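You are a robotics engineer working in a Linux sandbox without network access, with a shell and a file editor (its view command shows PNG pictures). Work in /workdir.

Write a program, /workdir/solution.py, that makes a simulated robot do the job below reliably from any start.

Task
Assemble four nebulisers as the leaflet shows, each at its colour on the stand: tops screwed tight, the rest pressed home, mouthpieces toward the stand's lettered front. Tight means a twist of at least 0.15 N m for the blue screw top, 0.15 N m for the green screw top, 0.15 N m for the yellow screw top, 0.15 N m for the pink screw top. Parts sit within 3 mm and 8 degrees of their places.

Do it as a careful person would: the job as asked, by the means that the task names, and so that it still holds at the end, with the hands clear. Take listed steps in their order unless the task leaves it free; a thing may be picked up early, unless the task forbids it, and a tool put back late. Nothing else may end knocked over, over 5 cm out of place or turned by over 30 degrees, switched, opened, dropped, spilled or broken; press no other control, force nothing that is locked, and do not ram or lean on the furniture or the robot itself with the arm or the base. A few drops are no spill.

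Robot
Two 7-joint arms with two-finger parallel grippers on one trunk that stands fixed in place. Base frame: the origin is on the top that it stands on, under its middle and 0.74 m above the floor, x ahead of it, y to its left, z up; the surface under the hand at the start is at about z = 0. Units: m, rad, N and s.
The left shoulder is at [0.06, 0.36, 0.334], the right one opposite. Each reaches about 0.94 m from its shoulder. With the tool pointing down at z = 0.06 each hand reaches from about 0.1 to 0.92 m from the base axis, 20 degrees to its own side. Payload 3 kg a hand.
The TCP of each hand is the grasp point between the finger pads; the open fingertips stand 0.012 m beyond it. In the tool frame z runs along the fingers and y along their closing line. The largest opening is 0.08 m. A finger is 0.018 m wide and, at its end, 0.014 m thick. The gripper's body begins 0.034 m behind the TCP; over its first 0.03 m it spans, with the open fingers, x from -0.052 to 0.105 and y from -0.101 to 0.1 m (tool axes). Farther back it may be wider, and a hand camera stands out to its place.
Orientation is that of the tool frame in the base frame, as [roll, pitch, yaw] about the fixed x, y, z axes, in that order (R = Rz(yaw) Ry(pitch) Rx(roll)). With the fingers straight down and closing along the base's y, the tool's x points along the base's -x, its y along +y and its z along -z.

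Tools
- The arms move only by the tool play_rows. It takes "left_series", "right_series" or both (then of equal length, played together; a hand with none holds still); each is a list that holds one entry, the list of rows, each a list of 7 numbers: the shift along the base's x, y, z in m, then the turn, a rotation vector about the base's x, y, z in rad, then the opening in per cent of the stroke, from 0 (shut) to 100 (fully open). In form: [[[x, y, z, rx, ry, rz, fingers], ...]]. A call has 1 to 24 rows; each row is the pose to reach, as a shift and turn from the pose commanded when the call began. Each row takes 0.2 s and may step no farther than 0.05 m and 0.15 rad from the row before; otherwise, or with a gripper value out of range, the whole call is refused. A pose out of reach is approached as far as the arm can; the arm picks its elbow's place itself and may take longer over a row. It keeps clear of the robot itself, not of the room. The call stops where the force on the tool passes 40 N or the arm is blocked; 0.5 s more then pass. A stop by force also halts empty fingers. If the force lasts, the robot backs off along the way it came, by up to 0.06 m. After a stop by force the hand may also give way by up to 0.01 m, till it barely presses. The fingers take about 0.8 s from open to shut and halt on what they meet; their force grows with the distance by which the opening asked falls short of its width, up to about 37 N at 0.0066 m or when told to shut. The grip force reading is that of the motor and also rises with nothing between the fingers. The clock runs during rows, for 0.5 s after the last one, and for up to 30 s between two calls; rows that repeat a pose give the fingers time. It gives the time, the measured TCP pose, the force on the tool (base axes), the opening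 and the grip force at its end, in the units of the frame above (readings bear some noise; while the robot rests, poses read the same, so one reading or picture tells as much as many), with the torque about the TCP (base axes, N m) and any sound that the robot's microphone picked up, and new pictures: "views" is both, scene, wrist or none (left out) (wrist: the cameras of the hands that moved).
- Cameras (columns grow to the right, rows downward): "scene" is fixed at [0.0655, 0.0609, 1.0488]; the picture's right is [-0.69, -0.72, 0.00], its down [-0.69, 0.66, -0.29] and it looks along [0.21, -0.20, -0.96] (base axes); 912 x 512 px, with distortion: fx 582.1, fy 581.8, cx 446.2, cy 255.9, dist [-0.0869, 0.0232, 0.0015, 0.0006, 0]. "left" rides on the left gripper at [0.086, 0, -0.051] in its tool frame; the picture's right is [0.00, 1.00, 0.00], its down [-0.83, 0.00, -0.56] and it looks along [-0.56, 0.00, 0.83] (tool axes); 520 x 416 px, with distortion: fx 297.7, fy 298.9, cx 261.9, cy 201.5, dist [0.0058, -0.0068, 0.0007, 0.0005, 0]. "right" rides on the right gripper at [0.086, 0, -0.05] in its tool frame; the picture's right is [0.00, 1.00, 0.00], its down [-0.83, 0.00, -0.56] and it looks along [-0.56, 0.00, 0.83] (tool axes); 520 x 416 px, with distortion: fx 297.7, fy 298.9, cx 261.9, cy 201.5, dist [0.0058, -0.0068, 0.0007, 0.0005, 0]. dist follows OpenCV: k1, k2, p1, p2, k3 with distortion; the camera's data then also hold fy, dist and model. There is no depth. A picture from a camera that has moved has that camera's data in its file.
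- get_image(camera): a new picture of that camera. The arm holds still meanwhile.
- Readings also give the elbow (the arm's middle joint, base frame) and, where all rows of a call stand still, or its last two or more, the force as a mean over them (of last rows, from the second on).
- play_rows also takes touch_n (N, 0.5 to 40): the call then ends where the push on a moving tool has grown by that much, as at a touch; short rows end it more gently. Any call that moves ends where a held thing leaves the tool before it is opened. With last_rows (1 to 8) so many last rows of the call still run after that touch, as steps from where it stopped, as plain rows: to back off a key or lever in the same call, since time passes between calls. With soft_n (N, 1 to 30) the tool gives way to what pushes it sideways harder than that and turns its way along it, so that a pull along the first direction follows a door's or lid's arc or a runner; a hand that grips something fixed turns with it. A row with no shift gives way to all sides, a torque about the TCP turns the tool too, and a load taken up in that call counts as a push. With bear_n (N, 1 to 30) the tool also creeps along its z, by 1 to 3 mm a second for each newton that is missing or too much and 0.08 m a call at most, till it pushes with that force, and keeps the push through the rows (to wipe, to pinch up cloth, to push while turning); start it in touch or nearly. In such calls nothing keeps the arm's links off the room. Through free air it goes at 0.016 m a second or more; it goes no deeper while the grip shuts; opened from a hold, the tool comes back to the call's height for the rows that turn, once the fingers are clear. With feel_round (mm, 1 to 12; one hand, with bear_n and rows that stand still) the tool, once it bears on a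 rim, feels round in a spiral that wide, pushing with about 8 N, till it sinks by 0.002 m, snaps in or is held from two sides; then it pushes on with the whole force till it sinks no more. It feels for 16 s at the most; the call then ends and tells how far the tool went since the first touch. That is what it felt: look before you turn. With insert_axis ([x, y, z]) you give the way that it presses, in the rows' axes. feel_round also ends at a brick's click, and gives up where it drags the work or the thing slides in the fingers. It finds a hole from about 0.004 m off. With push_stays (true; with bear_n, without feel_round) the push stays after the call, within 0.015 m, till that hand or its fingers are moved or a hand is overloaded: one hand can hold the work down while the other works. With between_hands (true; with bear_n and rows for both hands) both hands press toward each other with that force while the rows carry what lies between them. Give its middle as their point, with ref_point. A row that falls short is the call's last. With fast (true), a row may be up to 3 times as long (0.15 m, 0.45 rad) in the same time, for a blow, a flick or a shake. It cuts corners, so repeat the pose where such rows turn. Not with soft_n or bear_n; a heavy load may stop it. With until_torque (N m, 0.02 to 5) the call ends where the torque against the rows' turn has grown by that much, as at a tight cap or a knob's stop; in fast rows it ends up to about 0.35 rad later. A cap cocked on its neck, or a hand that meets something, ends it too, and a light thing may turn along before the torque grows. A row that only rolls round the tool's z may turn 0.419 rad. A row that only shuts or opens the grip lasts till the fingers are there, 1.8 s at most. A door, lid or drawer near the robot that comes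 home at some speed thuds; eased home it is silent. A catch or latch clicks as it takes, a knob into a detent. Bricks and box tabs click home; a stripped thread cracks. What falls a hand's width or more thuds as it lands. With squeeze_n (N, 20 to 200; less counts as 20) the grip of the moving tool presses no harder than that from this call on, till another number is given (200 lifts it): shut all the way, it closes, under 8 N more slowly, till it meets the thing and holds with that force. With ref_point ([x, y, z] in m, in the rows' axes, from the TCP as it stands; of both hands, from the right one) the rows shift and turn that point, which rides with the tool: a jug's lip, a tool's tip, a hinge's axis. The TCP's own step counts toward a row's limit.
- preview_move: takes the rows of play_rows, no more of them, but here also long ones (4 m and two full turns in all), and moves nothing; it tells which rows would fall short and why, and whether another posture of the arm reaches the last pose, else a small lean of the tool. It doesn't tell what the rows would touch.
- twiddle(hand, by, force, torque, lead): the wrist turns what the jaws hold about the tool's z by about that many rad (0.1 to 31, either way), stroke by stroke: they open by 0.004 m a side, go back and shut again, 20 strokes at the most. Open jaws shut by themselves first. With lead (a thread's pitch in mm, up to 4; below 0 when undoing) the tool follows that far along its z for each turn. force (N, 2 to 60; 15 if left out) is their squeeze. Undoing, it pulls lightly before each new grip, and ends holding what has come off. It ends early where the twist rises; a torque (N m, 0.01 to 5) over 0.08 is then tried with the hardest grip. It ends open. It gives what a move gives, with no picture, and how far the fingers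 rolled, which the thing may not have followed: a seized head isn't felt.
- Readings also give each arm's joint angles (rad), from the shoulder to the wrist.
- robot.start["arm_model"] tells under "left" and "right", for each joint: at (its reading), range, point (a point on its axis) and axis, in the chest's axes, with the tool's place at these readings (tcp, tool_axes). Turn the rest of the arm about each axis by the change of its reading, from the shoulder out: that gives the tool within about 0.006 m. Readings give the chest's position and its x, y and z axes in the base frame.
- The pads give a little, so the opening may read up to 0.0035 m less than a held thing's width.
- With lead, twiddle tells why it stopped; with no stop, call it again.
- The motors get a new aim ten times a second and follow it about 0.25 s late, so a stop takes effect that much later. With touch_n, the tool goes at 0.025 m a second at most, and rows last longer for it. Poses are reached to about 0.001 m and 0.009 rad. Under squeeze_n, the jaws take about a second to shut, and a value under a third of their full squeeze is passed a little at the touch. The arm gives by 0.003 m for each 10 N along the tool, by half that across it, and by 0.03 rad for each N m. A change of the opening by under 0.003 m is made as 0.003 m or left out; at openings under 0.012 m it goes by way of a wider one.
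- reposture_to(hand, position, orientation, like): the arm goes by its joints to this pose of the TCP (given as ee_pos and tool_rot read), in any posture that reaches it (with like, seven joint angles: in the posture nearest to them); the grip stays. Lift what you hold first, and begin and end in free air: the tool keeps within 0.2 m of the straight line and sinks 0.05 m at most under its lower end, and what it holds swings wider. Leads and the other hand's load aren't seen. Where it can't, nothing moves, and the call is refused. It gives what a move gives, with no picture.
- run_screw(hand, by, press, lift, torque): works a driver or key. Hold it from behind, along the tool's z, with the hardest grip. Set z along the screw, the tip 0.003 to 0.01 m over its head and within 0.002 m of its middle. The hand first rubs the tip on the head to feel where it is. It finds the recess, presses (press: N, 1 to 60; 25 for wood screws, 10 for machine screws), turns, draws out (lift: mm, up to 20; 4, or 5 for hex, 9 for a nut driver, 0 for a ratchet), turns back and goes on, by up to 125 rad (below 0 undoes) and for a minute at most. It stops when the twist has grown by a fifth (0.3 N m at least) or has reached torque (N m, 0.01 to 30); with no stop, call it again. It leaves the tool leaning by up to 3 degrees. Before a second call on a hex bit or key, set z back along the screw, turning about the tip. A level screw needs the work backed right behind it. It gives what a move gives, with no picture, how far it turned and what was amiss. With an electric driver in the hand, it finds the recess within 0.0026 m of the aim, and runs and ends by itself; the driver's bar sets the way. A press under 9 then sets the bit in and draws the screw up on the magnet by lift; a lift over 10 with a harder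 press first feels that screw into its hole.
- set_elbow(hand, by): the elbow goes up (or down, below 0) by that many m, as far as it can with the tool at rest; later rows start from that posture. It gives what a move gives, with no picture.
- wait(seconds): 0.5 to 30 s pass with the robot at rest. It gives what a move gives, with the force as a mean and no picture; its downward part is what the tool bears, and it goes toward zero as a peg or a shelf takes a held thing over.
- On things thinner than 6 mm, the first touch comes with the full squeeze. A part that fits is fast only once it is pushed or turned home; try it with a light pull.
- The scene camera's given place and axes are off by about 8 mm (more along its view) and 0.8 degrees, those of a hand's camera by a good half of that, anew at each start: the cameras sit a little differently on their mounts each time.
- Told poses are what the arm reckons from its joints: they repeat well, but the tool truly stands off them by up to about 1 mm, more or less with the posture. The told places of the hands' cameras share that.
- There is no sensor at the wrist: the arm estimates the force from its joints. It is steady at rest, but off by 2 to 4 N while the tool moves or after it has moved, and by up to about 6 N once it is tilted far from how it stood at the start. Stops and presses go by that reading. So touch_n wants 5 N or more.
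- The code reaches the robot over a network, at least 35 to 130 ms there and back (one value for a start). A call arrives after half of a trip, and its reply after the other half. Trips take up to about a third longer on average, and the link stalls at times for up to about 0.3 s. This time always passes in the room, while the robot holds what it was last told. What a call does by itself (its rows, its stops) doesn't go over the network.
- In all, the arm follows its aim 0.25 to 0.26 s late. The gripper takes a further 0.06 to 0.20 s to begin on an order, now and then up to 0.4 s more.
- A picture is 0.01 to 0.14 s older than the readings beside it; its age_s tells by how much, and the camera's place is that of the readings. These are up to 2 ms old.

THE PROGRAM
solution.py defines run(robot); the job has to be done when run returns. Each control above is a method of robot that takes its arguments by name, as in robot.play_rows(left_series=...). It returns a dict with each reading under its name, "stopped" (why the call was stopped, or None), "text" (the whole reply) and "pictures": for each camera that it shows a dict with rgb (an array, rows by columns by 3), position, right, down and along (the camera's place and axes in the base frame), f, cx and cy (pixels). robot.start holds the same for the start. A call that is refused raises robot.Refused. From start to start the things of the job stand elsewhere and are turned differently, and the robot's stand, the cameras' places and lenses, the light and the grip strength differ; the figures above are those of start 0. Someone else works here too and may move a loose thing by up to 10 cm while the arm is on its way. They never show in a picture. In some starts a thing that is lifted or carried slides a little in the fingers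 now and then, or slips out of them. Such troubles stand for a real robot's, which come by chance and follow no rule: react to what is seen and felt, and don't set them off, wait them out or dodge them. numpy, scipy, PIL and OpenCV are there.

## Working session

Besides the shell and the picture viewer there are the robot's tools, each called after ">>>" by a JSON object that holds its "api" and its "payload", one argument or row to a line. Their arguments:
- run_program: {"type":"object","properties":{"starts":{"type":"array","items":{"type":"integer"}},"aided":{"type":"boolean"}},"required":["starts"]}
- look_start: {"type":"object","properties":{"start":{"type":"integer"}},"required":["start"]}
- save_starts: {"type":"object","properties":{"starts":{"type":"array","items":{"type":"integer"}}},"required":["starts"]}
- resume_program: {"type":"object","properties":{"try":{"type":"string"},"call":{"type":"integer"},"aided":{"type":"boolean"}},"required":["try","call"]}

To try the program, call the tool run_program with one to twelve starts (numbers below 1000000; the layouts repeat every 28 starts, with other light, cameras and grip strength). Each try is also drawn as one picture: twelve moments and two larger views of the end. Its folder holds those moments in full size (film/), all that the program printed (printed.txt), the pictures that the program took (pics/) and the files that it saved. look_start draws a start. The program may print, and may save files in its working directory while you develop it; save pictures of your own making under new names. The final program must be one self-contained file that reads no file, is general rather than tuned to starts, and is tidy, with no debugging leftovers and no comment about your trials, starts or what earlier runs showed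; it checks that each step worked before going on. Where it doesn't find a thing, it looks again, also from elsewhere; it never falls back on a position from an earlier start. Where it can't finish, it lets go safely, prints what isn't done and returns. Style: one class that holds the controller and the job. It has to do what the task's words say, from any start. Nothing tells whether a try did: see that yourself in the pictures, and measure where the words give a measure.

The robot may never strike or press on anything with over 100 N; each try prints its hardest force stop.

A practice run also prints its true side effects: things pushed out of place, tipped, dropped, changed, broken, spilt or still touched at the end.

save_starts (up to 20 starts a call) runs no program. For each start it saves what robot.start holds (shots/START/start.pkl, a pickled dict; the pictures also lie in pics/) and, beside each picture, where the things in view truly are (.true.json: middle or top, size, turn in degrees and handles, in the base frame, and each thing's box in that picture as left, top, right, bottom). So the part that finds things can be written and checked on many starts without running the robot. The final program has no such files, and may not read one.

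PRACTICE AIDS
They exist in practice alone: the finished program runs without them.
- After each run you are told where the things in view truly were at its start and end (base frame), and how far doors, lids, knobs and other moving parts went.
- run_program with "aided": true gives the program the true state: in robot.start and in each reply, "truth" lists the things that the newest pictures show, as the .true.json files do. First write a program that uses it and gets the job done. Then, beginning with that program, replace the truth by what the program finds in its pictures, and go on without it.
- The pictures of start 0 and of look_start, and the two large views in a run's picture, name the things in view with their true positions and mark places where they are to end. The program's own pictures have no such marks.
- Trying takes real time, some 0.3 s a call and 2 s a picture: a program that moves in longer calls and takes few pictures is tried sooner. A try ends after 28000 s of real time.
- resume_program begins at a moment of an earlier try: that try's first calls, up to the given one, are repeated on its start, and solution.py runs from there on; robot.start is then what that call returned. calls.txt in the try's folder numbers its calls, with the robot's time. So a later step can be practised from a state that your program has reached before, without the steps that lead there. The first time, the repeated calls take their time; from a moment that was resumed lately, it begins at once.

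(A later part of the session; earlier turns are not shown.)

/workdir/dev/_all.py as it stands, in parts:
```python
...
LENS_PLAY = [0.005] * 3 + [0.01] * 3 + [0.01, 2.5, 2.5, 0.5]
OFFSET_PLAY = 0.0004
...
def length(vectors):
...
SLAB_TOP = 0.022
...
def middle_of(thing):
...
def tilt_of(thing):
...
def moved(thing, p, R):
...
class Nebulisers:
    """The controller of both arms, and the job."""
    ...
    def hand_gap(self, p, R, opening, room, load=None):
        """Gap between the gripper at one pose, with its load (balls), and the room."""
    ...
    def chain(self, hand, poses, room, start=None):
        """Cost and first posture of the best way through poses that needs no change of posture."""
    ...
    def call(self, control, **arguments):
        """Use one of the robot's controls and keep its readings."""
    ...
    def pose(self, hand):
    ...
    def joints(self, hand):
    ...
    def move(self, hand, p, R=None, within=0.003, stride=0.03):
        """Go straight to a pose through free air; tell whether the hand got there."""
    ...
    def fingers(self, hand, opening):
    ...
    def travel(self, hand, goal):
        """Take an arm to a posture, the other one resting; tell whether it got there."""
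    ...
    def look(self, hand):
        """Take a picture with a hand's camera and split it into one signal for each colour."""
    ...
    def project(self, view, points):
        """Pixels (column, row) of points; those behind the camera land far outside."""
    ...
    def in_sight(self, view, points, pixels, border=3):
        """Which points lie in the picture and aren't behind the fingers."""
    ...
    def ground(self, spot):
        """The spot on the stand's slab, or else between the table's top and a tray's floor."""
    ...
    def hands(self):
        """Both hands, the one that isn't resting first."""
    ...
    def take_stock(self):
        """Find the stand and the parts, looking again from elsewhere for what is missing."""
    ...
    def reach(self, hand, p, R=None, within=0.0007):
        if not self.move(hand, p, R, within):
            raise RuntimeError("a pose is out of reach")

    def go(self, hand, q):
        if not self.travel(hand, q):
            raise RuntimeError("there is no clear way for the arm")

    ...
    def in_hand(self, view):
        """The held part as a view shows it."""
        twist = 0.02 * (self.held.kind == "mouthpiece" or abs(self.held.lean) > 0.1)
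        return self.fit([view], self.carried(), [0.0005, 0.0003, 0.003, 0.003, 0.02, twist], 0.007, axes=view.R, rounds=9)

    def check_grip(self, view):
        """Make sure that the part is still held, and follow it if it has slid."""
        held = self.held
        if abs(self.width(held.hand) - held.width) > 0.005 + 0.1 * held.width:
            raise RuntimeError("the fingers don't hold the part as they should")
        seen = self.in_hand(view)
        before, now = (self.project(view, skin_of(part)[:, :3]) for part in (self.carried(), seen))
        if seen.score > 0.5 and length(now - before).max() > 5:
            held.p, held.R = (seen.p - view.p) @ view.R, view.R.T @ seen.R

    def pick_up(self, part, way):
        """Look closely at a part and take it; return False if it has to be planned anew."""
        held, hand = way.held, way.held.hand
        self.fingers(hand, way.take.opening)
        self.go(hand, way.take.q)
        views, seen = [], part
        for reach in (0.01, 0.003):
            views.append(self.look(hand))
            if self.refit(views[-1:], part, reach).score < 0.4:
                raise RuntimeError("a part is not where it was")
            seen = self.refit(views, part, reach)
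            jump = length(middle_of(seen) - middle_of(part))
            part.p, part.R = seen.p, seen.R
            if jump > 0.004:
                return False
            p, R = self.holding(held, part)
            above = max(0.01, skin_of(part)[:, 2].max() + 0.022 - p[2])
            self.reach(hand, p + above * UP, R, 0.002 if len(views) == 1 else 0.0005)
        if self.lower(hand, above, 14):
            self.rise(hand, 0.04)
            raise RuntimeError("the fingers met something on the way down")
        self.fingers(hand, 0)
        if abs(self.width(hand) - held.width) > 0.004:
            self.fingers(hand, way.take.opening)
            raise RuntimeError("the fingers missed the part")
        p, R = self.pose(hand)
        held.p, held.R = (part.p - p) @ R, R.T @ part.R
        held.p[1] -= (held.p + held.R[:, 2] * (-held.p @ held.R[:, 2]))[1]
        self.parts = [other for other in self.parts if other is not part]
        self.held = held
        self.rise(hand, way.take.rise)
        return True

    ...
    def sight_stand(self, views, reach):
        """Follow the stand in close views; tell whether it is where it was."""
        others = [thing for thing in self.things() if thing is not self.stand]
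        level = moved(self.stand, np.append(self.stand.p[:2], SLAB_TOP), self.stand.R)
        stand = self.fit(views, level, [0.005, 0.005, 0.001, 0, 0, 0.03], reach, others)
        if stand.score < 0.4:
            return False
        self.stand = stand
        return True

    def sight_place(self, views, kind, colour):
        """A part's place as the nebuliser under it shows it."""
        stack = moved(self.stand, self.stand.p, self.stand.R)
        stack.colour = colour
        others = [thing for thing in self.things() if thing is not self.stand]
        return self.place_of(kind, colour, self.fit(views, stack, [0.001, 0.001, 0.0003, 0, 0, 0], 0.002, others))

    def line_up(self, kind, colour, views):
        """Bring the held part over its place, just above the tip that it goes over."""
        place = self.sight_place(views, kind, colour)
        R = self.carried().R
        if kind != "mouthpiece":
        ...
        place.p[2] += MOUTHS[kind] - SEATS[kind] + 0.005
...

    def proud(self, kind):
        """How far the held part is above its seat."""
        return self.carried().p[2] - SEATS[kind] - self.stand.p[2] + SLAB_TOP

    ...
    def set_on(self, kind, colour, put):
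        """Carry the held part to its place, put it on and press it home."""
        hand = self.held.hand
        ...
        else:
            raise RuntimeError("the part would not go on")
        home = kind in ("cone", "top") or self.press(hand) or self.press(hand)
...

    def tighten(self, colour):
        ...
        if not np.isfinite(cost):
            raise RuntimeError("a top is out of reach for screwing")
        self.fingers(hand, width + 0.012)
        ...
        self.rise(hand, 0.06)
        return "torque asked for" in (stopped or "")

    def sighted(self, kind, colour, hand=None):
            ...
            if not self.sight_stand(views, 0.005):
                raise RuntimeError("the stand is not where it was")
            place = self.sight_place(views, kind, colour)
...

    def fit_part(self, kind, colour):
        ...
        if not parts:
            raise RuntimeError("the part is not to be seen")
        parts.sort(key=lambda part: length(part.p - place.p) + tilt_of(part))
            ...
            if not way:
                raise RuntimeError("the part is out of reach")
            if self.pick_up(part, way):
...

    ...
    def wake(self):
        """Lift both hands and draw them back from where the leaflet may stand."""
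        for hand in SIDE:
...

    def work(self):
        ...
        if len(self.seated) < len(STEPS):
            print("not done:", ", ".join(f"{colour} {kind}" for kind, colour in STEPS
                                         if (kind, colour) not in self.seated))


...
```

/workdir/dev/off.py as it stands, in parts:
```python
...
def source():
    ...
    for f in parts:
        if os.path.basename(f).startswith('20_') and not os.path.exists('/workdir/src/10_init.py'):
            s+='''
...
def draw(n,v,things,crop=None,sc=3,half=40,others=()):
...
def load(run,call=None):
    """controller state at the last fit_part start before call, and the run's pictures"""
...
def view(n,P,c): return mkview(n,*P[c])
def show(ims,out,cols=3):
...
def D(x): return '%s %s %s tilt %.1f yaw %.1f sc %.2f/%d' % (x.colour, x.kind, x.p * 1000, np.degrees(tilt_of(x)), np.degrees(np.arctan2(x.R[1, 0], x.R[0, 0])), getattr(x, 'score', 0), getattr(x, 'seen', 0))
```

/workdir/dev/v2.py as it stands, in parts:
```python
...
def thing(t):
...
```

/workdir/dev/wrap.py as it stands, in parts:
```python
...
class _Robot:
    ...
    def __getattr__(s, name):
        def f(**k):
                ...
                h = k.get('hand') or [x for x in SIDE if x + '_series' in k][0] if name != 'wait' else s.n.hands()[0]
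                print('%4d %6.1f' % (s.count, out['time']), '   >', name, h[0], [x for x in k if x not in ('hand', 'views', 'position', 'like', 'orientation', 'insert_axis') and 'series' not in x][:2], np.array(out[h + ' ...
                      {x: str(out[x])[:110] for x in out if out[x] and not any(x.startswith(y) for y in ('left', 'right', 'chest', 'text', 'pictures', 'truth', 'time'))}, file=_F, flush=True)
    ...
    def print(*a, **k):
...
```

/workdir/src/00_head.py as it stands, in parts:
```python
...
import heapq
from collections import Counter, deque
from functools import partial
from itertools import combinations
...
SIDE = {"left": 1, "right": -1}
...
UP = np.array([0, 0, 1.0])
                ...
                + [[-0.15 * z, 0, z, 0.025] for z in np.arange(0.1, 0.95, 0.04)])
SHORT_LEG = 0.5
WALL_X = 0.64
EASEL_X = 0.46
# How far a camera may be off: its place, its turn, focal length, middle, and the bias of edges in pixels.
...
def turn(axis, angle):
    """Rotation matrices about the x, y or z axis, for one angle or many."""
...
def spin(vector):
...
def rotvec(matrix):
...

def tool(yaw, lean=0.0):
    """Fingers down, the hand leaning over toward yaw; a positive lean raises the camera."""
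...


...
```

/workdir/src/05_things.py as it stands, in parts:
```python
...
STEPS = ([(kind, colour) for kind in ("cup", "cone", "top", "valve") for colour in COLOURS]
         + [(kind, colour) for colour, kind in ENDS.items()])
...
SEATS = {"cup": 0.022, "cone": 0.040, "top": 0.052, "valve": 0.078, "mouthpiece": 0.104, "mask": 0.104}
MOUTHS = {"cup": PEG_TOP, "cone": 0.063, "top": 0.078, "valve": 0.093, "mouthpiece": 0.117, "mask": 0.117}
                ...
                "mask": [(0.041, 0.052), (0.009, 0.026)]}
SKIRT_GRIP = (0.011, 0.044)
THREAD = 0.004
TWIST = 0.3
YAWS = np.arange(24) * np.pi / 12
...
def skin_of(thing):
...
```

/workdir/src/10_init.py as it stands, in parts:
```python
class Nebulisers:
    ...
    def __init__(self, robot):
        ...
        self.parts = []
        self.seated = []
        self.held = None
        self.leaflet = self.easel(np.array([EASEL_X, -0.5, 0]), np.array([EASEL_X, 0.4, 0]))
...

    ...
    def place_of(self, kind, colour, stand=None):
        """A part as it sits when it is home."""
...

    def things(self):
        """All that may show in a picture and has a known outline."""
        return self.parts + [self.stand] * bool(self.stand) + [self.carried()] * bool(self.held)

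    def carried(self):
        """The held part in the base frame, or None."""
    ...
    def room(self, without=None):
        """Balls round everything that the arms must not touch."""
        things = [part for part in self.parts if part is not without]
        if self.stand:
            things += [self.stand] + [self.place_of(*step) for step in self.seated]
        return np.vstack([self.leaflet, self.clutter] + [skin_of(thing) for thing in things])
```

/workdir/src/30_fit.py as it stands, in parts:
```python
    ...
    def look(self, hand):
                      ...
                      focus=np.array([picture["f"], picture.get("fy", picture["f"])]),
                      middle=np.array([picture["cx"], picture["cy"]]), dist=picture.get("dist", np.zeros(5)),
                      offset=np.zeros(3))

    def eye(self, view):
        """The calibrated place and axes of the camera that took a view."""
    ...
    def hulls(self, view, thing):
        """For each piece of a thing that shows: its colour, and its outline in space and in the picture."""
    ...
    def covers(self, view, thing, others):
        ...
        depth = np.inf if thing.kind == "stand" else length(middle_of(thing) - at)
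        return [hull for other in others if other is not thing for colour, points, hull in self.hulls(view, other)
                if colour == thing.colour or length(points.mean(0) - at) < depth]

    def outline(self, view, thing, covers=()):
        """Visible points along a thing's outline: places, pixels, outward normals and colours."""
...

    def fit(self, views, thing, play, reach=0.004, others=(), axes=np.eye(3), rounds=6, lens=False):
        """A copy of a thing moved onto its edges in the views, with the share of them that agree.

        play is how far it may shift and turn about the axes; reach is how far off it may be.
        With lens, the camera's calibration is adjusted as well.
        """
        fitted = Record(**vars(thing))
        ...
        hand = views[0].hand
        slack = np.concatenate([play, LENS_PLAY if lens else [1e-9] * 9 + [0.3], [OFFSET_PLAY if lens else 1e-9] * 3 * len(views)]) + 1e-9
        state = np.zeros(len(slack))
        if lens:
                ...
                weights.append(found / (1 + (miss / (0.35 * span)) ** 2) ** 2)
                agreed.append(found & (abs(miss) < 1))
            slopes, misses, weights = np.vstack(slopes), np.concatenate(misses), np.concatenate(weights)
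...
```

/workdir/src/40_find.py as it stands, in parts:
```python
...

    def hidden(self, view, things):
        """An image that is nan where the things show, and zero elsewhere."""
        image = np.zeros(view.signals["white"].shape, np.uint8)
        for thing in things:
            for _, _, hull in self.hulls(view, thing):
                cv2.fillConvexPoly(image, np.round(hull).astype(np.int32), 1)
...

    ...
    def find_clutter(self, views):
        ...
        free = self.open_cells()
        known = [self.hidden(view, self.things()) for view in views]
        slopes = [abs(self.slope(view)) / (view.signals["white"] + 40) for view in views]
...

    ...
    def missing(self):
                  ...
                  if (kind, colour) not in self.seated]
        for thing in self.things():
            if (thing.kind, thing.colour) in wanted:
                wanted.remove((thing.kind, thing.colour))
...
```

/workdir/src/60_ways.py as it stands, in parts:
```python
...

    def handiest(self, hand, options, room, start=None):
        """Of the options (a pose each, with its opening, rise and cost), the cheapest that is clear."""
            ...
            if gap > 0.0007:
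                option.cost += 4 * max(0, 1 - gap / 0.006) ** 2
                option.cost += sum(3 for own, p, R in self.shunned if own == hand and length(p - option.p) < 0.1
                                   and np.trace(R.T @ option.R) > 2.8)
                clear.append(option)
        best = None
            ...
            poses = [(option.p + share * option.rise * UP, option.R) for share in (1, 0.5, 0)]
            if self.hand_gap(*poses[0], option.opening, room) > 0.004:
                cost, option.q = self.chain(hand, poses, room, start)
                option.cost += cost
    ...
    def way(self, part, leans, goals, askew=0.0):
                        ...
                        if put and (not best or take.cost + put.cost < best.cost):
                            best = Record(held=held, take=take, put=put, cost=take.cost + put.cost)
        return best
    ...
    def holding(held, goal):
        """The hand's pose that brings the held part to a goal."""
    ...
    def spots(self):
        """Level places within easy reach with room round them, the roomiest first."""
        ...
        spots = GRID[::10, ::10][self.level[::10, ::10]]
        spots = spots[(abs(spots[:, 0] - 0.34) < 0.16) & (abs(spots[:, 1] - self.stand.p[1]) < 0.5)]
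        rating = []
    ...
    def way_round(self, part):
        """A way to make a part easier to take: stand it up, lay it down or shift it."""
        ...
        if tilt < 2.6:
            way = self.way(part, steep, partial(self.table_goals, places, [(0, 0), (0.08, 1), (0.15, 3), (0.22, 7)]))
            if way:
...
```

```bash
cd /workdir; python - <<'E'
import re
p='src/30_fit.py'; s=open(p).read()
s=s.replace('''                      middle=np.array([picture["cx"], picture["cy"]]), dist=picture.get("dist", np.zeros(5)),
                      offset=np.zeros(3))''','''                      middle=np.array([picture["cx"], picture["cy"]]), dist=picture.get("dist", np.zeros(5)),
                      offset=np.zeros(3), held=[self.carried()] if self.held else [])''')
s=s.replace('''        return [hull for other in others if other is not thing for colour, points, hull in self.hulls(view, other)
                if colour == thing.colour or length(points.mean(0) - at) < depth]''','''        return [hull for other in [*others, *view.held] if other is not thing
                for colour, points, hull in self.hulls(view, other)
                if colour == thing.colour or length(points.mean(0) - at) < depth]''')
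s=s.replace('''    def fit(self, views, thing, play, reach=0.004, others=(), axes=np.eye(3), rounds=6, lens=False):
        """A copy of a thing moved onto its edges in the views, with the share of them that agree.

        play is how far it may shift and turn about the axes; reach is how far off it may be.
        With lens, the camera's calibration is adjusted as well.
        """''','''    def fit(self, views, thing, play, reach, others=(), axes=np.eye(3), rounds=6, swell=0.3, lens=False):
        """A copy of a thing moved onto its edges in the views, with the share of them that agree.

        play is how far it may shift and turn about the axes, reach how far off it may be, and swell
        by how many pixels all its edges may be biased. With lens, the camera is calibrated as well.
        """''')
s=s.replace('''        slack = np.concatenate([play, LENS_PLAY if lens else [1e-9] * 9 + [0.3], [OFFSET_PLAY if lens else 1e-9] * 3 * len(views)]) + 1e-9
''','''        slack = 1e-9 + np.concatenate([play, LENS_PLAY if lens else [0] * 9 + [swell],
                                       [OFFSET_PLAY * lens] * 3 * len(views)])
''')
s=s.replace('''agreed.append(found & (abs(miss) < 1))''','''agreed.append(found & (abs(miss) < np.maximum(1, 0.0005 * view.focus[0] / seen[:, 2])))''')
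open(p,'w').write(s)
p='src/10_init.py'; s=open(p).read()
s=s.replace('''        """All that may show in a picture and has a known outline."""
        return self.parts + [self.stand] * bool(self.stand) + [self.carried()] * bool(self.held)
''','''        """All that stands on the table and has a known outline."""
        return [part for part in self.parts if part is not without] + [self.stand] * bool(self.stand)
''').replace("def things(self):","def things(self, without=None):")
s=s.replace('''        things = [part for part in self.parts if part is not without]
        if self.stand:
            things += [self.stand] + [self.place_of(*step) for step in self.seated]
''','''        things = self.things(without) + [self.place_of(*step) for step in self.seated]
''')
s=s.replace('''        self.seated = []
''','''        self.fast = set()
        self.seated = []
''')
open(p,'w').write(s)
p='src/40_find.py'; s=open(p).read()
s=s.replace('''        for thing in things:
            for _, _, hull in self.hulls(view, thing):''','''        for thing in self.things() + view.held:
            for _, _, hull in self.hulls(view, thing):''').replace("def hidden(self, view, things):","def hidden(self, view):").replace("self.hidden(view, self.things())","self.hidden(view)").replace("nan where the things show","nan where known things show")
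s=s.replace('''        for thing in self.things():
            if (thing.kind, thing.colour) in wanted:''','''        for thing in self.parts + [self.held] * bool(self.held):
            if (thing.kind, thing.colour) in wanted:''')
open(p,'w').write(s)
E
cat > /tmp/t1.py <<'E'
exec(open('/workdir/dev/off.py').read())
run='027_start10'
S=pickle.load(open(f'/workdir/runs/{run}/states.pkl','rb'))
H={c:(h,tr) for c,h,tr in pickle.load(open(f'/workdir/runs/{run}/held.pkl','rb'))}
lines=open(f'/workdir/runs/{run}/trace.txt').read().split('\n')
import re
n0,P=load(run)
# judge-type fits
tag=None
for l in lines:
    m=re.match(r'\s*(\d+)\s+[\d.]+ == (\w+) (\w+)',l)
    if m: tag=m.groups()
    m=re.match(r'\s*(\d+)\s+[\d.]+\s+sighted',l)
    if m and int(m.group(1)) in P:
        c=int(m.group(1)); n,_=load(run,int(tag[0])); n.fast=set(); kind,colour=tag[1:]
        v=view(n,P,c); place=n.place_of(kind,colour)
        n.parts=[p for p in n.parts if (p.kind,p.colour)!=(kind,colour)]
        out=[]
        for sw in (0.3,1.0):
            level = moved(n.stand, np.append(n.stand.p[:2], SLAB_TOP), n.stand.R)
            st=n.fit([v],level,[0.005,0.005,0.001,0,0,0.03],0.005,n.parts+[place])
            stack=moved(st,st.p,st.R); stack.colour=colour
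            sk=n.fit([v],stack,[0.001,0.001,0.0003,0,0,0],0.002,n.parts+[place],swell=sw)
            pl=n.place_of(kind,colour,sk)
            seen=n.fit([v],pl,[0.001,0.001,0.004,0.05,0.05,0.2*(kind=='mouthpiece')],0.005,[st],swell=sw)
            out.append('st %.2f off %s tilt %.1f sc %.2f b %.1f'%(st.score,np.round((seen.p-pl.p)*1000,1),np.degrees(tilt_of(seen)),seen.score,seen.bias))
        tr=[q for q in P[c][1].get('truth',[]) if length(middle_of(seen)-q['centre'])<0.008]
        print(c,kind,colour,*out,np.round((seen.p-np.r_[tr[0]['centre'][:2],tr[0]['foot_top_z'][0]])*1000,1) if tr else '',sep=' | ')
E
python /tmp/t1.py
```

```text
140 | cup | blue | st 0.98 off [-0.2  0.1 -1. ] tilt 0.9 sc 0.96 b -0.2 | st 0.98 off [-0.7 -0.2 -0.3] tilt 0.4 sc 0.96 b -0.5 | [-0.  -0.6 -0.8]
172 | cup | green | st 0.94 off [-0.1  0.1 -1. ] tilt 1.1 sc 0.94 b -0.1 | st 0.94 off [-0.3  0.1 -0.7] tilt 1.0 sc 0.94 b -0.2 | [ 0.3  0.6 -1.2]
203 | cup | yellow | st 0.87 off [-0.3  0.  -1.3] tilt 1.7 sc 0.92 b -0.2 | st 0.87 off [ 0.4 -0.2 -0.2] tilt 1.1 sc 0.93 b -0.8 | [-0.  -0.1 -0.9]
230 | cup | pink | st 0.92 off [-0.5  0.4 -1.8] tilt 0.5 sc 0.95 b -0.1 | st 0.92 off [-0.4  0.1 -1.3] tilt 0.4 sc 0.96 b -0.3 | 
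254 | cone | blue | st 0.92 off [-0.1 -0.1  0.4] tilt 2.2 sc 0.58 b 0.1 | st 0.92 off [-0.2  0.1  0. ] tilt 1.9 sc 0.56 b 0.2 | [-0.2  0.8 -0.5]
286 | cone | green | st 0.89 off [ 0.1  0.2 -1. ] tilt 0.4 sc 0.55 b -0.0 | st 0.89 off [ 0.1  0.1 -0.9] tilt 0.2 sc 0.56 b -0.0 | [ 0.1 -0.2 -0.6]
339 | cone | yellow | st 0.90 off [-0.  -0.4 -1. ] tilt 0.2 sc 0.49 b 0.1 | st 0.90 off [ 0.  -0.3 -1.5] tilt 0.7 sc 0.49 b 0.1 | [-0.4  0.7 -2. ]
369 | cone | pink | st 0.91 off [-0.2  0.2 -0.1] tilt 2.1 sc 0.65 b 0.1 | st 0.91 off [ 0.1  0.1 -0.4] tilt 2.1 sc 0.65 b 0.3 | [ 0.8 -0.1 -1.7]
395 | top | blue | st 0.97 off [-0.2  0.2  2.8] tilt 0.4 sc 0.90 b -0.0 | st 0.97 off [-0.2  0.1  2.8] tilt 0.4 sc 0.90 b -0.0 | [-0.2  0.4 -2.1]
395 | top | blue | st 0.97 off [-0.2  0.2  2.8] tilt 0.4 sc 0.90 b -0.0 | st 0.97 off [-0.2  0.1  2.8] tilt 0.4 sc 0.90 b -0.0 | [-0.2  0.4 -2.1]
403 | top | blue | st 0.87 off [ 0.2 -0.5  2.7] tilt 1.2 sc 0.80 b 0.1 | st 0.87 off [ 0.1 -0.3  2.2] tilt 1.6 sc 0.78 b 0.4 | [-0.1 -0.4 -2.3]
430 | top | blue | st 0.84 off [-0.2  0.1 -1.7] tilt 0.9 sc 0.83 b -0.1 | st 0.84 off [ 0.  -0.1 -1.2] tilt 0.7 sc 0.84 b -0.4 | [-0.2 -0.1 -1.5]
492 | top | green | st 0.85 off [ 0.  -0.3  1.5] tilt 0.9 sc 0.91 b -0.1 | st 0.85 off [-0.1 -0.2  1.8] tilt 0.8 sc 0.91 b -0.2 | [ 0.5 -0.6 -1.7]
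492 | top | green | st 0.85 off [ 0.  -0.3  1.5] tilt 0.9 sc 0.91 b -0.1 | st 0.85 off [-0.1 -0.2  1.8] tilt 0.8 sc 0.91 b -0.2 | [ 0.5 -0.6 -1.7]
496 | top | green | st 0.85 off [-0.  -0.2  1.7] tilt 0.9 sc 0.93 b 0.0 | st 0.85 off [ 0.  -0.2  1.6] tilt 0.9 sc 0.93 b 0.0 | [ 0.7 -0.8 -2.1]
518 | top | green | st 0.81 off [-0.2  0.1 -1.9] tilt 0.9 sc 0.89 b -0.0 | st 0.81 off [-0.3  0.2 -1.7] tilt 0.8 sc 0.89 b -0.1 | [ 0.3 -0.4 -1.6]
545 | top | yellow | st 0.67 off [-0.2  0.1  2.1] tilt 1.1 sc 0.88 b 0.0 | st 0.67 off [-0.2  0.   2.1] tilt 1.2 sc 0.88 b 0.1 | [ 0.1 -0.6 -1.5]
545 | top | yellow | st 0.67 off [-0.2  0.1  2.1] tilt 1.1 sc 0.88 b 0.0 | st 0.67 off [-0.2  0.   2.1] tilt 1.2 sc 0.88 b 0.1 | [ 0.1 -0.6 -1.5]
549 | top | yellow | st 0.79 off [ 0.  -0.2  2.4] tilt 0.5 sc 0.92 b -0.0 | st 0.79 off [ 0.  -0.1  2.5] tilt 0.5 sc 0.92 b 0.0 | [ 0.3 -1.  -2.2]
566 | top | yellow | st 0.79 off [ 0.  -0.1 -1.4] tilt 0.5 sc 0.94 b -0.1 | st 0.79 off [ 0.1  0.2 -1. ] tilt 0.3 sc 0.94 b -0.3 | [ 0.3 -0.6 -1.9]
593 | top | pink | st 0.89 off [-0.6  0.4  3.4] tilt 5.6 sc 0.95 b -0.1 | st 0.89 off [-0.5  0.3  3.7] tilt 5.6 sc 0.95 b -0.2 | 
593 | top | pink | st 0.89 off [-0.6  0.4  3.4] tilt 5.6 sc 0.95 b -0.1 | st 0.89 off [-0.5  0.3  3.7] tilt 5.6 sc 0.95 b -0.2 | 
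597 | top | pink | st 0.81 off [-0.9  0.4  3.3] tilt 4.7 sc 0.90 b -0.1 | st 0.81 off [-0.5  0.4  4.1] tilt 5.2 sc 0.92 b -0.6 | 
631 | top | pink | st 0.86 off [-0.9  0.3 -2.5] tilt 0.7 sc 0.91 b -0.2 | st 0.86 off [-0.3  0.1 -1.2] tilt 0.3 sc 0.94 b -0.8 | 
667 | valve | blue | st 0.82 off [-0.5 -0.2 -2.4] tilt 2.4 sc 0.95 b -0.2 | st 0.82 off [ 0.  -0.4 -1.4] tilt 2.0 sc 0.95 b -0.6 | [-0.6 -0.2 -2.3]
699 | valve | green | st 0.79 off [-0.6 -0.6 -2.8] tilt 3.5 sc 0.86 b -0.1 | st 0.79 off [-0.4 -0.6 -2.2] tilt 2.8 sc 0.84 b -0.3 | [-0.7 -0.  -2.9]
724 | valve | yellow | st 0.76 off [-0.2  0.2 -2.2] tilt 2.1 sc 0.95 b -0.0 | st 0.76 off [-0.3  0.2 -2. ] tilt 2.0 sc 0.95 b -0.2 | [ 0.8 -0.1 -2.4]
753 | valve | pink | st 0.80 off [-0.2 -0.  -2.5] tilt 1.9 sc 0.95 b -0.1 | st 0.80 off [-0.4 -0.1 -2.1] tilt 1.7 sc 0.94 b -0.2 | 
800 | mouthpiece | blue | st 0.91 off [-1.1 -0.2 -0.9] tilt 0.5 sc 0.86 b -0.3 | st 0.91 off [-0.4 -0.2  0.6] tilt 1.2 sc 0.85 b -1.1 | [ 7.2 -0.5 -0.3]
```

```bash
cd /workdir; cat > src/70_job.py <<'E'

    # ---- Handling ----

    def reach(self, hand, p, R=None, within=0.0007):
        if not self.move(hand, p, R, within):
            raise RuntimeError("a pose is out of reach")

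    def go(self, hand, q):
        if not self.travel(hand, q):
            raise RuntimeError("there is no clear way for the arm")

    def feel(self, hand, rise, touch=9, stride=0.002):
        """Go slowly up or down until something resists; tell whether it did."""
        return bool(self.play(hand, rise * UP, stride=stride, still=0, touch_n=touch))

    def rise(self, hand, height):
        self.move(hand, self.pose(hand)[0] + height * UP, within=0.01)

    def glances(self, hand):
        """Views from either side of where a hand stands, as far as there is room."""
        (p, R), room, views = self.pose(hand), self.room(), []
        for side in (1, -1):
            aside = p + 0.035 * side * R[:, 1]
            clear = (self.hand_gap(aside, R, self.width(hand), room) > 0.008
                     and np.isfinite(self.chain(hand, [(p, R), (aside, R)], room)[0]))
            self.move(hand, aside if clear else p, R)
            views.append(self.look(hand))
        self.move(hand, p, R)
        return views

    def refit(self, views, part, reach):
        """Follow a part in close views; tell how far it was off."""
        fallen = tilt_of(part) > 0.05
        tipping = 0.05 * (fallen or part.p[2] > 0.03)
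        play = [0.01, 0.01, 0.002, tipping, tipping, 0.2 * (fallen or part.kind == "mouthpiece")]
        seen = self.fit(views, part, play, reach, self.things(part), swell=0.6)
        if self.fit(views[-1:], seen, [0.001] * 3 + [0] * 3, 0.002, self.things(part), swell=1).score < 0.4:
            raise RuntimeError("a part is not where it was")
        off = length(middle_of(seen) - middle_of(part))
        part.p, part.R = seen.p, seen.R
        return off

    def in_hand(self, view):
        """The held part as a view shows it."""
        twist = 0.02 * (self.held.kind == "mouthpiece" or abs(self.held.lean) > 0.1)
        play = [0.0005, 0.0003, 0.003, 0.003, 0.02, twist]
        return self.fit([view], view.held[0], play, 0.007, [self.stand], axes=view.R, rounds=9)

    def has_slid(self, view):
        """Make sure that the part is still held; tell whether it has slid, and follow it if so."""
        held = self.held
        if abs(self.width(held.hand) - held.width) > 0.005 + 0.1 * held.width:
            raise RuntimeError("the fingers don't hold the part as they should")
        seen = self.in_hand(view)
        before, now = (self.project(view, skin_of(part)[:, :3]) for part in (view.held[0], seen))
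        slid = seen.score > 0.5 and length(now - before).max() > 5
        if slid:
            held.p, held.R, view.held = (seen.p - view.p) @ view.R, view.R.T @ seen.R, [seen]
        return slid

    def grip(self, part, way):
        """Look closely at a part and take hold of it; return False if the way has to be planned anew."""
        held, take, hand = way.held, way.take, way.held.hand
        self.fingers(hand, take.opening)
        self.go(hand, take.q)
        views = self.glances(hand)
        for reach, within in ((0.01, 0.002), (0.003, 0.0005)):
            if self.refit(views, part, reach) > 0.005:
                return False
            p, R = self.holding(held, part)
            above = max(0.01, skin_of(part)[:, 2].max() + 0.022 - p[2])
            self.reach(hand, p + above * UP, turn("z", rotvec(R @ take.R.T)[2]) @ take.R, within)
            views += [self.look(hand)] if len(views) == 2 else []
        if self.feel(hand, -above, 12, 0.003):
            raise RuntimeError("the fingers met something on the way down")
        self.fingers(hand, 0)
        if abs(self.width(hand) - held.width) > 0.004:
            self.fingers(hand, take.opening)
            raise RuntimeError("the fingers missed the part")
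        p, R = self.pose(hand)
        held.p, held.R = (part.p - p) @ R, R.T @ part.R
        # Closing, the fingers bring the part's axis midway between them.
        held.p[1] -= (held.p - held.R[:, 2] * (held.p @ held.R[:, 2]))[1]
        self.parts = [other for other in self.parts if other is not part]
        self.held = held
        return True

    def carry(self, goals):
        """Take the held part over the handiest of the goals; return the way to put it there, and a view."""
        hand = self.held.hand
        for _ in range(3):
            put = self.put(self.held, goals, self.room(), self.joints(hand))
            if put is None:
                raise RuntimeError("there is nowhere to put the part")
            self.shunned.append((hand, put.p, put.R))
            self.go(hand, put.q)
            view = self.look(hand)
            if not self.has_slid(view):
                break
            self.shunned.pop()
        return put, view

    def let_go(self, part):
        """Open a little so that the part settles, then more, and back away along the fingers."""
        held, self.held = self.held, None
        self.parts.append(part)
        self.opening[held.hand] = self.width(held.hand) + 0.004
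        self.play(held.hand, still=4)
        self.fingers(held.hand, self.width(held.hand) + 0.005)
        p, R = self.pose(held.hand)
        self.move(held.hand, p - RETREAT * R[:, 2], within=0.01, stride=0.012)

    def set_down(self, goals):
        """Put the held part on the table and see how it stands."""
        hand = self.held.hand
        put, _ = self.carry(goals)
        self.reach(hand, put.p + 0.025 * UP, put.R, 0.002)
        self.feel(hand, -0.036, 6, 0.0015)
        part = self.carried()
        if tilt_of(part) < 0.4:
            part.R = righted(part.R)
        part.p[2] += self.ground(part.p)[2] - skin_of(part)[:, 2].min()
        self.let_go(part)
        self.refit([self.look(hand)], part, 0.008)

    def put_aside(self):
        """Set the held part down, upright if that can be done."""
        self.held.width = self.width(self.held.hand)
        places = [(spot, heading) for spot in self.spots() for heading in YAWS[::2]]
        self.set_down(partial(self.table_goals, places, STANDING + [(tilt_of(self.carried()), 12), (np.pi / 2, 15)]))

    # ---- Assembling ----

    def sight_stand(self, views, reach):
        """Follow the stand in close views; tell whether it is where it was."""
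        level = moved(self.stand, np.append(self.stand.p[:2], SLAB_TOP), self.stand.R)
        stand = self.fit(views, level, [0.005, 0.005, 0.001, 0, 0, 0.03], reach, self.parts)
        if stand.score > 0.45:
            self.stand = stand
        return stand.score > 0.45

    def sight_place(self, views, kind, colour):
        """A part's place as the nebuliser under it shows it."""
        stack = Record(**{**vars(self.stand), "colour": colour})
        return self.place_of(kind, colour, self.fit(views, stack, [0.001, 0.001, 0.0003, 0, 0, 0], 0.002, self.parts))

    def line_up(self, kind, colour, views):
        """Bring the held part over its place, just above the tip that it goes over."""
        place = self.sight_place(views, kind, colour)
        if kind != "mouthpiece":
            place.R = righted(self.carried().R)
        place.p[2] += MOUTHS[kind] - SEATS[kind] + 0.005
        self.reach(self.held.hand, *self.holding(self.held, place), 0.0004 if len(views) > 1 else 0.002)

    def proud(self, kind):
        """How far the held part is above its seat."""
        return self.carried().p[2] - SEATS[kind] - self.stand.p[2] + SLAB_TOP

    def insert(self, kind):
        """Lower the held part onto its place, feeling for it if need be; tell whether it went on."""
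        hand = self.held.hand
        slack = 0.0075 if kind == "top" else 0.006
        self.sounds = ""
        self.feel(hand, -self.proud(kind) - 0.005)
        if self.proud(kind) > slack:
            self.play(hand, still=5, bear_n=10, feel_round=3, insert_axis=[0, 0, -1])
            if self.proud(kind) < MOUTHS[kind] - SEATS[kind] - 0.002:
                self.feel(hand, -self.proud(kind) - 0.005)
        return self.proud(kind) < slack

    def resists(self, hand):
        """Whether the held part withstands a light pull."""
        self.play(hand, 0.003 * UP, stride=0.001, still=4)
        pull = self.now[hand + "_contact_force"][2]
        if pull < -5:
            self.play(hand, -0.003 * UP)
        return pull < -5

    def press(self, hand):
        """Press the held part down until it snaps home, harder if need be; tell whether it is fast."""
        if "snap" not in self.sounds:
            self.play(hand, still=12, bear_n=29, soft_n=4, insert_axis=[0, 0, -1])
        if "snap" not in self.sounds:
            self.feel(hand, -0.014, 34, 0.0006)
        return "snap" in self.sounds or self.resists(hand)

    def set_on(self, kind, colour):
        """Carry the held part to its place, put it on and press it home."""
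        hand = self.held.hand
        for _ in range(5):
            put, view = self.carry(partial(self.seat_goals, kind, colour))
            before = self.place_of(kind, colour).p
            if not self.sight_stand([view], 0.008):
                self.regain_stand(hand)
            elif length(self.place_of(kind, colour).p - before) < 0.006:
                self.line_up(kind, colour, [view])
                views = [view, self.look(hand)]
                self.has_slid(views[1])
                if self.sight_stand(views[1:], 0.003) and self.sight_stand(views, 0.003):
                    self.line_up(kind, colour, views)
                    if self.insert(kind) and (kind in ("cone", "top") or self.press(hand)):
                        return
                self.rise(hand, put.p[2] + put.rise - self.pose(hand)[0][2])
        raise RuntimeError("the part would not go on")

    def tighten(self, top):
        """Screw a top down by its skirt; tell whether the twist was reached."""
        room = self.room(without=top)
        height, width = SKIRT_GRIP
        p, ways = top.p + height * UP, []
        for yaw in YAWS:
            sweep = [(p - THREAD * UP, tool(yaw - by)) for by in (0, 0.4, 0.8, 1.2)]
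            if min(self.hand_gap(*pose, width + 0.022, room) for pose in sweep) > 0.001:
                for change, hand in enumerate(self.hands()):
                    cost, q = self.chain(hand, [(p + 0.05 * UP, tool(yaw)), sweep[0], sweep[-1]], room)
                    ways.append((cost + change + self.dislike(hand, p, tool(yaw)), q, hand, yaw))
        cost, q, hand, yaw = min(ways, key=lambda way: way[0], default=[np.inf] * 4)
        if not np.isfinite(cost):
            raise RuntimeError("a top is out of reach for screwing")
        self.shunned.append((hand, p, tool(yaw)))
        self.fingers(hand, width + 0.014)
        self.go(hand, q)
        self.refit(self.glances(hand), top, 0.005)
        p = top.p + height * top.R[:, 2]
        self.reach(hand, p + 0.02 * UP, tool(yaw))
        if self.feel(hand, -0.02, 12, 0.003):
            raise RuntimeError("the fingers met something on the way down")
        for _ in range(14):
            stopped = self.call("twiddle", hand=hand, by=1.0, force=20, torque=TWIST, lead=1000 * THREAD)
            self.opening[hand] = self.width(hand)
            if stopped:
                break
            p[2] = max(self.pose(hand)[0][2], SEATS["top"] + height - 0.001)
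            self.reach(hand, p, tool(yaw))
        self.rise(hand, 0.06)
        return "torque asked for" in (stopped or "")

    def judge(self, kind, colour, part):
        """Look at a part that has been put on its place, and count its step as done if it sits right."""
        hand = self.hands()[0]
        near = length(self.pose(hand)[0] - part.p) < 0.12
        views = [self.look(hand)] if near else self.inspect(middle_of(part), self.hands())
        if not (views and self.sight_stand(views, 0.005)):
            raise RuntimeError("the stand is not where it was")
        place = self.sight_place(views, kind, colour)
        play = [0.001, 0.001, 0.004, 0.05, 0.05, 0.2 * (kind == "mouthpiece")]
        seen = self.fit(views, place, play, 0.005, self.things(part), swell=1)
        off = seen.p - place.p
        if seen.score < 0.35 or length(off[:2]) > 0.003 or off[2] > 0.003 or length(rotvec(seen.R @ place.R.T)) > 0.13:
            self.fast.discard((kind, colour))
            raise RuntimeError("the part doesn't sit right")
        self.parts = [other for other in self.parts if other is not part]
        self.seated.append((kind, colour))

    def advance(self, kind, colour):
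        """Do the next thing that a step needs: make its part handy, put it on, screw it down or check it."""
        place = self.place_of(kind, colour)
        part = min((part for part in self.parts if (part.kind, part.colour) == (kind, place.colour)),
                   key=lambda part: length(part.p - place.p) + tilt_of(part), default=None)
        if part is None:
            raise RuntimeError("the part is not to be seen")
        placed = length(part.p - place.p) < 0.009 and tilt_of(part) < 0.2
        if placed and ((kind, colour) in self.fast or (kind == "top" and self.tighten(part))):
            self.fast.add((kind, colour))
            self.judge(kind, colour, part)
            return
        self.fast.discard((kind, colour))
        goals = partial(self.seat_goals, kind, colour)
        direct = tilt_of(part) < 0.3 and self.way(part, (0, 0.2, -0.2, 0.35, -0.35, 0.5, -0.5), goals)
        way = direct or self.way_round(part)
        if not way:
            raise RuntimeError("the part is out of reach")
        hand = way.held.hand
        self.shunned.append((hand, way.take.p, way.take.R))
        if not self.grip(part, way):
            self.shunned.pop()
            return
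        if not (placed and self.resists(hand)):
            self.rise(hand, way.take.rise)
            if not direct:
                self.set_down(way.goals)
                return
            self.set_on(kind, colour)
        if kind != "top":
            self.fast.add((kind, colour))
        self.let_go(self.place_of(kind, colour) if kind != "top" else self.carried())

    # ---- The job ----

    def wake(self):
        """Lift both hands and draw them back from where the leaflet may stand."""
        for hand in SIDE:
            self.rise(hand, max(0, 0.34 - self.pose(hand)[0][2]))
        for hand in SIDE:
            self.move(hand, np.minimum(self.pose(hand)[0], [EASEL_X, 1, 1]))

    def withdraw(self):
        """After a mishap: lift the hand clear, and see whether it still holds its part."""
        hand = self.hands()[0]
        self.stale = True
        with suppress(RuntimeError):
            self.play(hand, max(0, 0.17 - self.pose(hand)[0][2]) * UP, stride=0.02, still=4)
        if self.held and self.width(self.held.hand) < 0.004:
            self.held = None

    def do_step(self, kind, colour):
        """Keep at a step until it is done or patience runs out; tell whether it is done."""
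        self.shunned, patience = [], 30
        while (kind, colour) not in self.seated and patience > 0:
            patience -= 1
            try:
                if self.held:
                    self.put_aside()
                if self.stale:
                    self.take_stock()
                self.advance(kind, colour)
            except (RuntimeError, self.robot.Refused) as trouble:
                print(f"{colour} {kind}: {trouble}")
                patience -= 2
                self.withdraw()
        return (kind, colour) in self.seated

    def work(self):
        with suppress(RuntimeError):
            self.wake()
        for step in STEPS:
            if not self.do_step(*step):
                print("not done:", ", ".join(f"{colour} {kind}" for kind, colour in STEPS[len(self.seated):]))
                break
        with suppress(RuntimeError):
            if self.held:
                self.feel(self.held.hand, -self.pose(self.held.hand)[0][2], 6)
                self.let_go(self.carried())
        for hand in self.hands():
            with suppress(RuntimeError):
                self.travel(hand, self.rest[hand])


def run(robot):
    Nebulisers(robot).work()
E
python - <<'E'
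p='src/00_head.py'; s=open(p).read()
s=s.replace("from collections import Counter, deque\n","from collections import deque\nfrom contextlib import suppress\n")
s=s.replace("SHORT_LEG = 0.5\n","SHORT_LEG = 0.5\nRETREAT = 0.05\n")
s=s.replace('''def tool(yaw, lean=0.0):''','''def righted(R):
    """Axes turned the shortest way so that their z points up."""
    return spin(np.cross(R[:, 2], UP) / np.sinc(np.arccos(min(1, R[2, 2])) / np.pi)) @ R


def tool(yaw, lean=0.0):''')
open(p,'w').write(s)
p='src/05_things.py'; s=open(p).read()
s=s.replace("SKIRT_GRIP =","# The tilts at which a part may be stood on the table, each with its cost.\nSTANDING = [(0, 0), (0.08, 1), (0.15, 3), (0.22, 7)]\nSKIRT_GRIP =")
open(p,'w').write(s)
p='src/60_ways.py'; s=open(p).read()
s=s.replace('''    def handiest(self, hand, options, room, start=None):''','''    def dislike(self, hand, p, R):
        """The cost of a pose for being like those that have been tried in this step."""
        return sum(3 for own, at, axes in self.shunned
                   if own == hand and length(at - p) < 0.1 and np.trace(axes.T @ R) > 2.8)

    def handiest(self, hand, options, room, start=None):''')
s=s.replace('''                option.cost += 4 * max(0, 1 - gap / 0.006) ** 2
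                option.cost += sum(3 for own, p, R in self.shunned if own == hand and length(p - option.p) < 0.1
                                   and np.trace(R.T @ option.R) > 2.8)
''','''                option.cost += 4 * max(0, 1 - gap / 0.006) ** 2 + self.dislike(hand, option.p, option.R)
''')
s=s.replace('''            if self.hand_gap(*poses[0], option.opening, room) > 0.004:
''','''            between = [0.012 * UP, 0.028 * UP, -0.4 * RETREAT * option.R[:, 2], -RETREAT * option.R[:, 2]]
            if (self.hand_gap(*poses[0], option.opening, room) > 0.004
                    and all(self.hand_gap(option.p + by, option.R, option.opening, room) > 0 for by in between)):
''')
s=s.replace("best = Record(held=held, take=take, put=put, cost=take.cost + put.cost)","best = Record(held=held, take=take, put=put, goals=goals, cost=take.cost + put.cost)")
s=s.replace("[(0, 0), (0.08, 1), (0.15, 3), (0.22, 7)]","STANDING")
s=s.replace('''spots = spots[(abs(spots[:, 0] - 0.34) < 0.16) & (abs(spots[:, 1] - self.stand.p[1]) < 0.5)]''','''spots = spots[(abs(spots[:, 0] - 0.34) < 0.16) & (abs(spots[:, 1]) < 0.48)]''')
open(p,'w').write(s)
E
grep -n "" runs/027_start7/trace.txt | cut -c1-250 | awk 'NR<3' ; grep -n "stock cpu" runs/027_start7/trace.txt | cut -c1-80; grep '!!' runs/027_start7/trace.txt
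```

```text
1:  80  106.9 stock cpu 18 None stand [277.5 -50.5  21.9] tilt 0.0 yaw -90.1 sc 0.93/571 missing [] {'left': array([-2.4, -2.9, -0.2, -0.3,  0.1,  0. , -0.5, -0.8, -1.2, -0.1]), 'right': array([ 0.9, -3.9, -4.8,  0.2,  0.3, -0.2,  0.2, -0.5, -0.3, -0
2:  80  106.9 == cup blue
1:  80  106.9 stock cpu 18 None stand [277.5 -50.5  21.9] tilt 0.0 yaw -90.1 sc 
130: 353  485.5 stock cpu 28 None stand [276.8 -50.9  20.9] tilt 0.0 yaw -90.0 s
137: 389  541.9 stock cpu 14 None stand [276.9 -50.7  21.5] tilt 0.0 yaw -90.0 s
142: 424  591.6 stock cpu 14 None stand [276.7 -50.7  22.1] tilt 0.0 yaw -90.0 s
147: 459  644.2 stock cpu 14 None stand [276.9 -50.9  21.4] tilt 0.0 yaw -89.9 s
152: 494  697.3 stock cpu 14 None stand [276.6 -50.4  21.9] tilt 0.0 yaw -90.0 s
157: 529  748.3 stock cpu 14 None stand [276.7 -50.6  21.6] tilt 0.0 yaw -90.0 s
 286  396.6 !! pink cone: the part is out of reach
 353  485.5 !! pink cone: the part is out of reach
 389  541.9 !! pink cone: the part is out of reach
 424  591.6 !! pink cone: the part is out of reach
 459  644.2 !! pink cone: the part is out of reach
 494  697.3 !! pink cone: the part is out of reach
```

```bash
cd /workdir; cat > /tmp/t2.py <<'E'
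exec(open('/workdir/dev/off.py').read())
run='027_start7'
n,P=load(run,389); n.fast=set()
cs=[c for c in P if 353<c<=389]
V=[view(n,P,c) for c in cs]
T=Record(kind='cone',colour='white',p=np.array([0.114,-0.463,0.0]),R=np.eye(3))
ims=[]
for c,v in zip(cs,V):
    s=T.p[None]+[0,0,0.003]
    if n.in_sight(v,s,n.project(v,s),8)[0]:
        f=n.fit([v],T,[0.002,0.002,0.0001,0,0,0],0.003)
        print(c,v.hand,length(v.at-T.p),D(f))
        ims.append(draw(n,v,[],middle_of(T),sc=4,half=35)); ims.append(draw(n,v,[f],middle_of(T),sc=4,half=35))
show(ims,'a.png',4)
E
python /tmp/t2.py
```

```text
364 right 0.47678626238598776 white cone [ 114.09 -461.99    0.  ] tilt 0.0 yaw 0.0 sc 0.67/28
367 right 0.3798902209849577 white cone [ 114.25 -462.62   -0.  ] tilt 0.0 yaw 0.0 sc 0.78/35
370 right 0.4209061653147884 white cone [ 113.92 -461.48   -0.  ] tilt 0.0 yaw 0.0 sc 0.65/44
```

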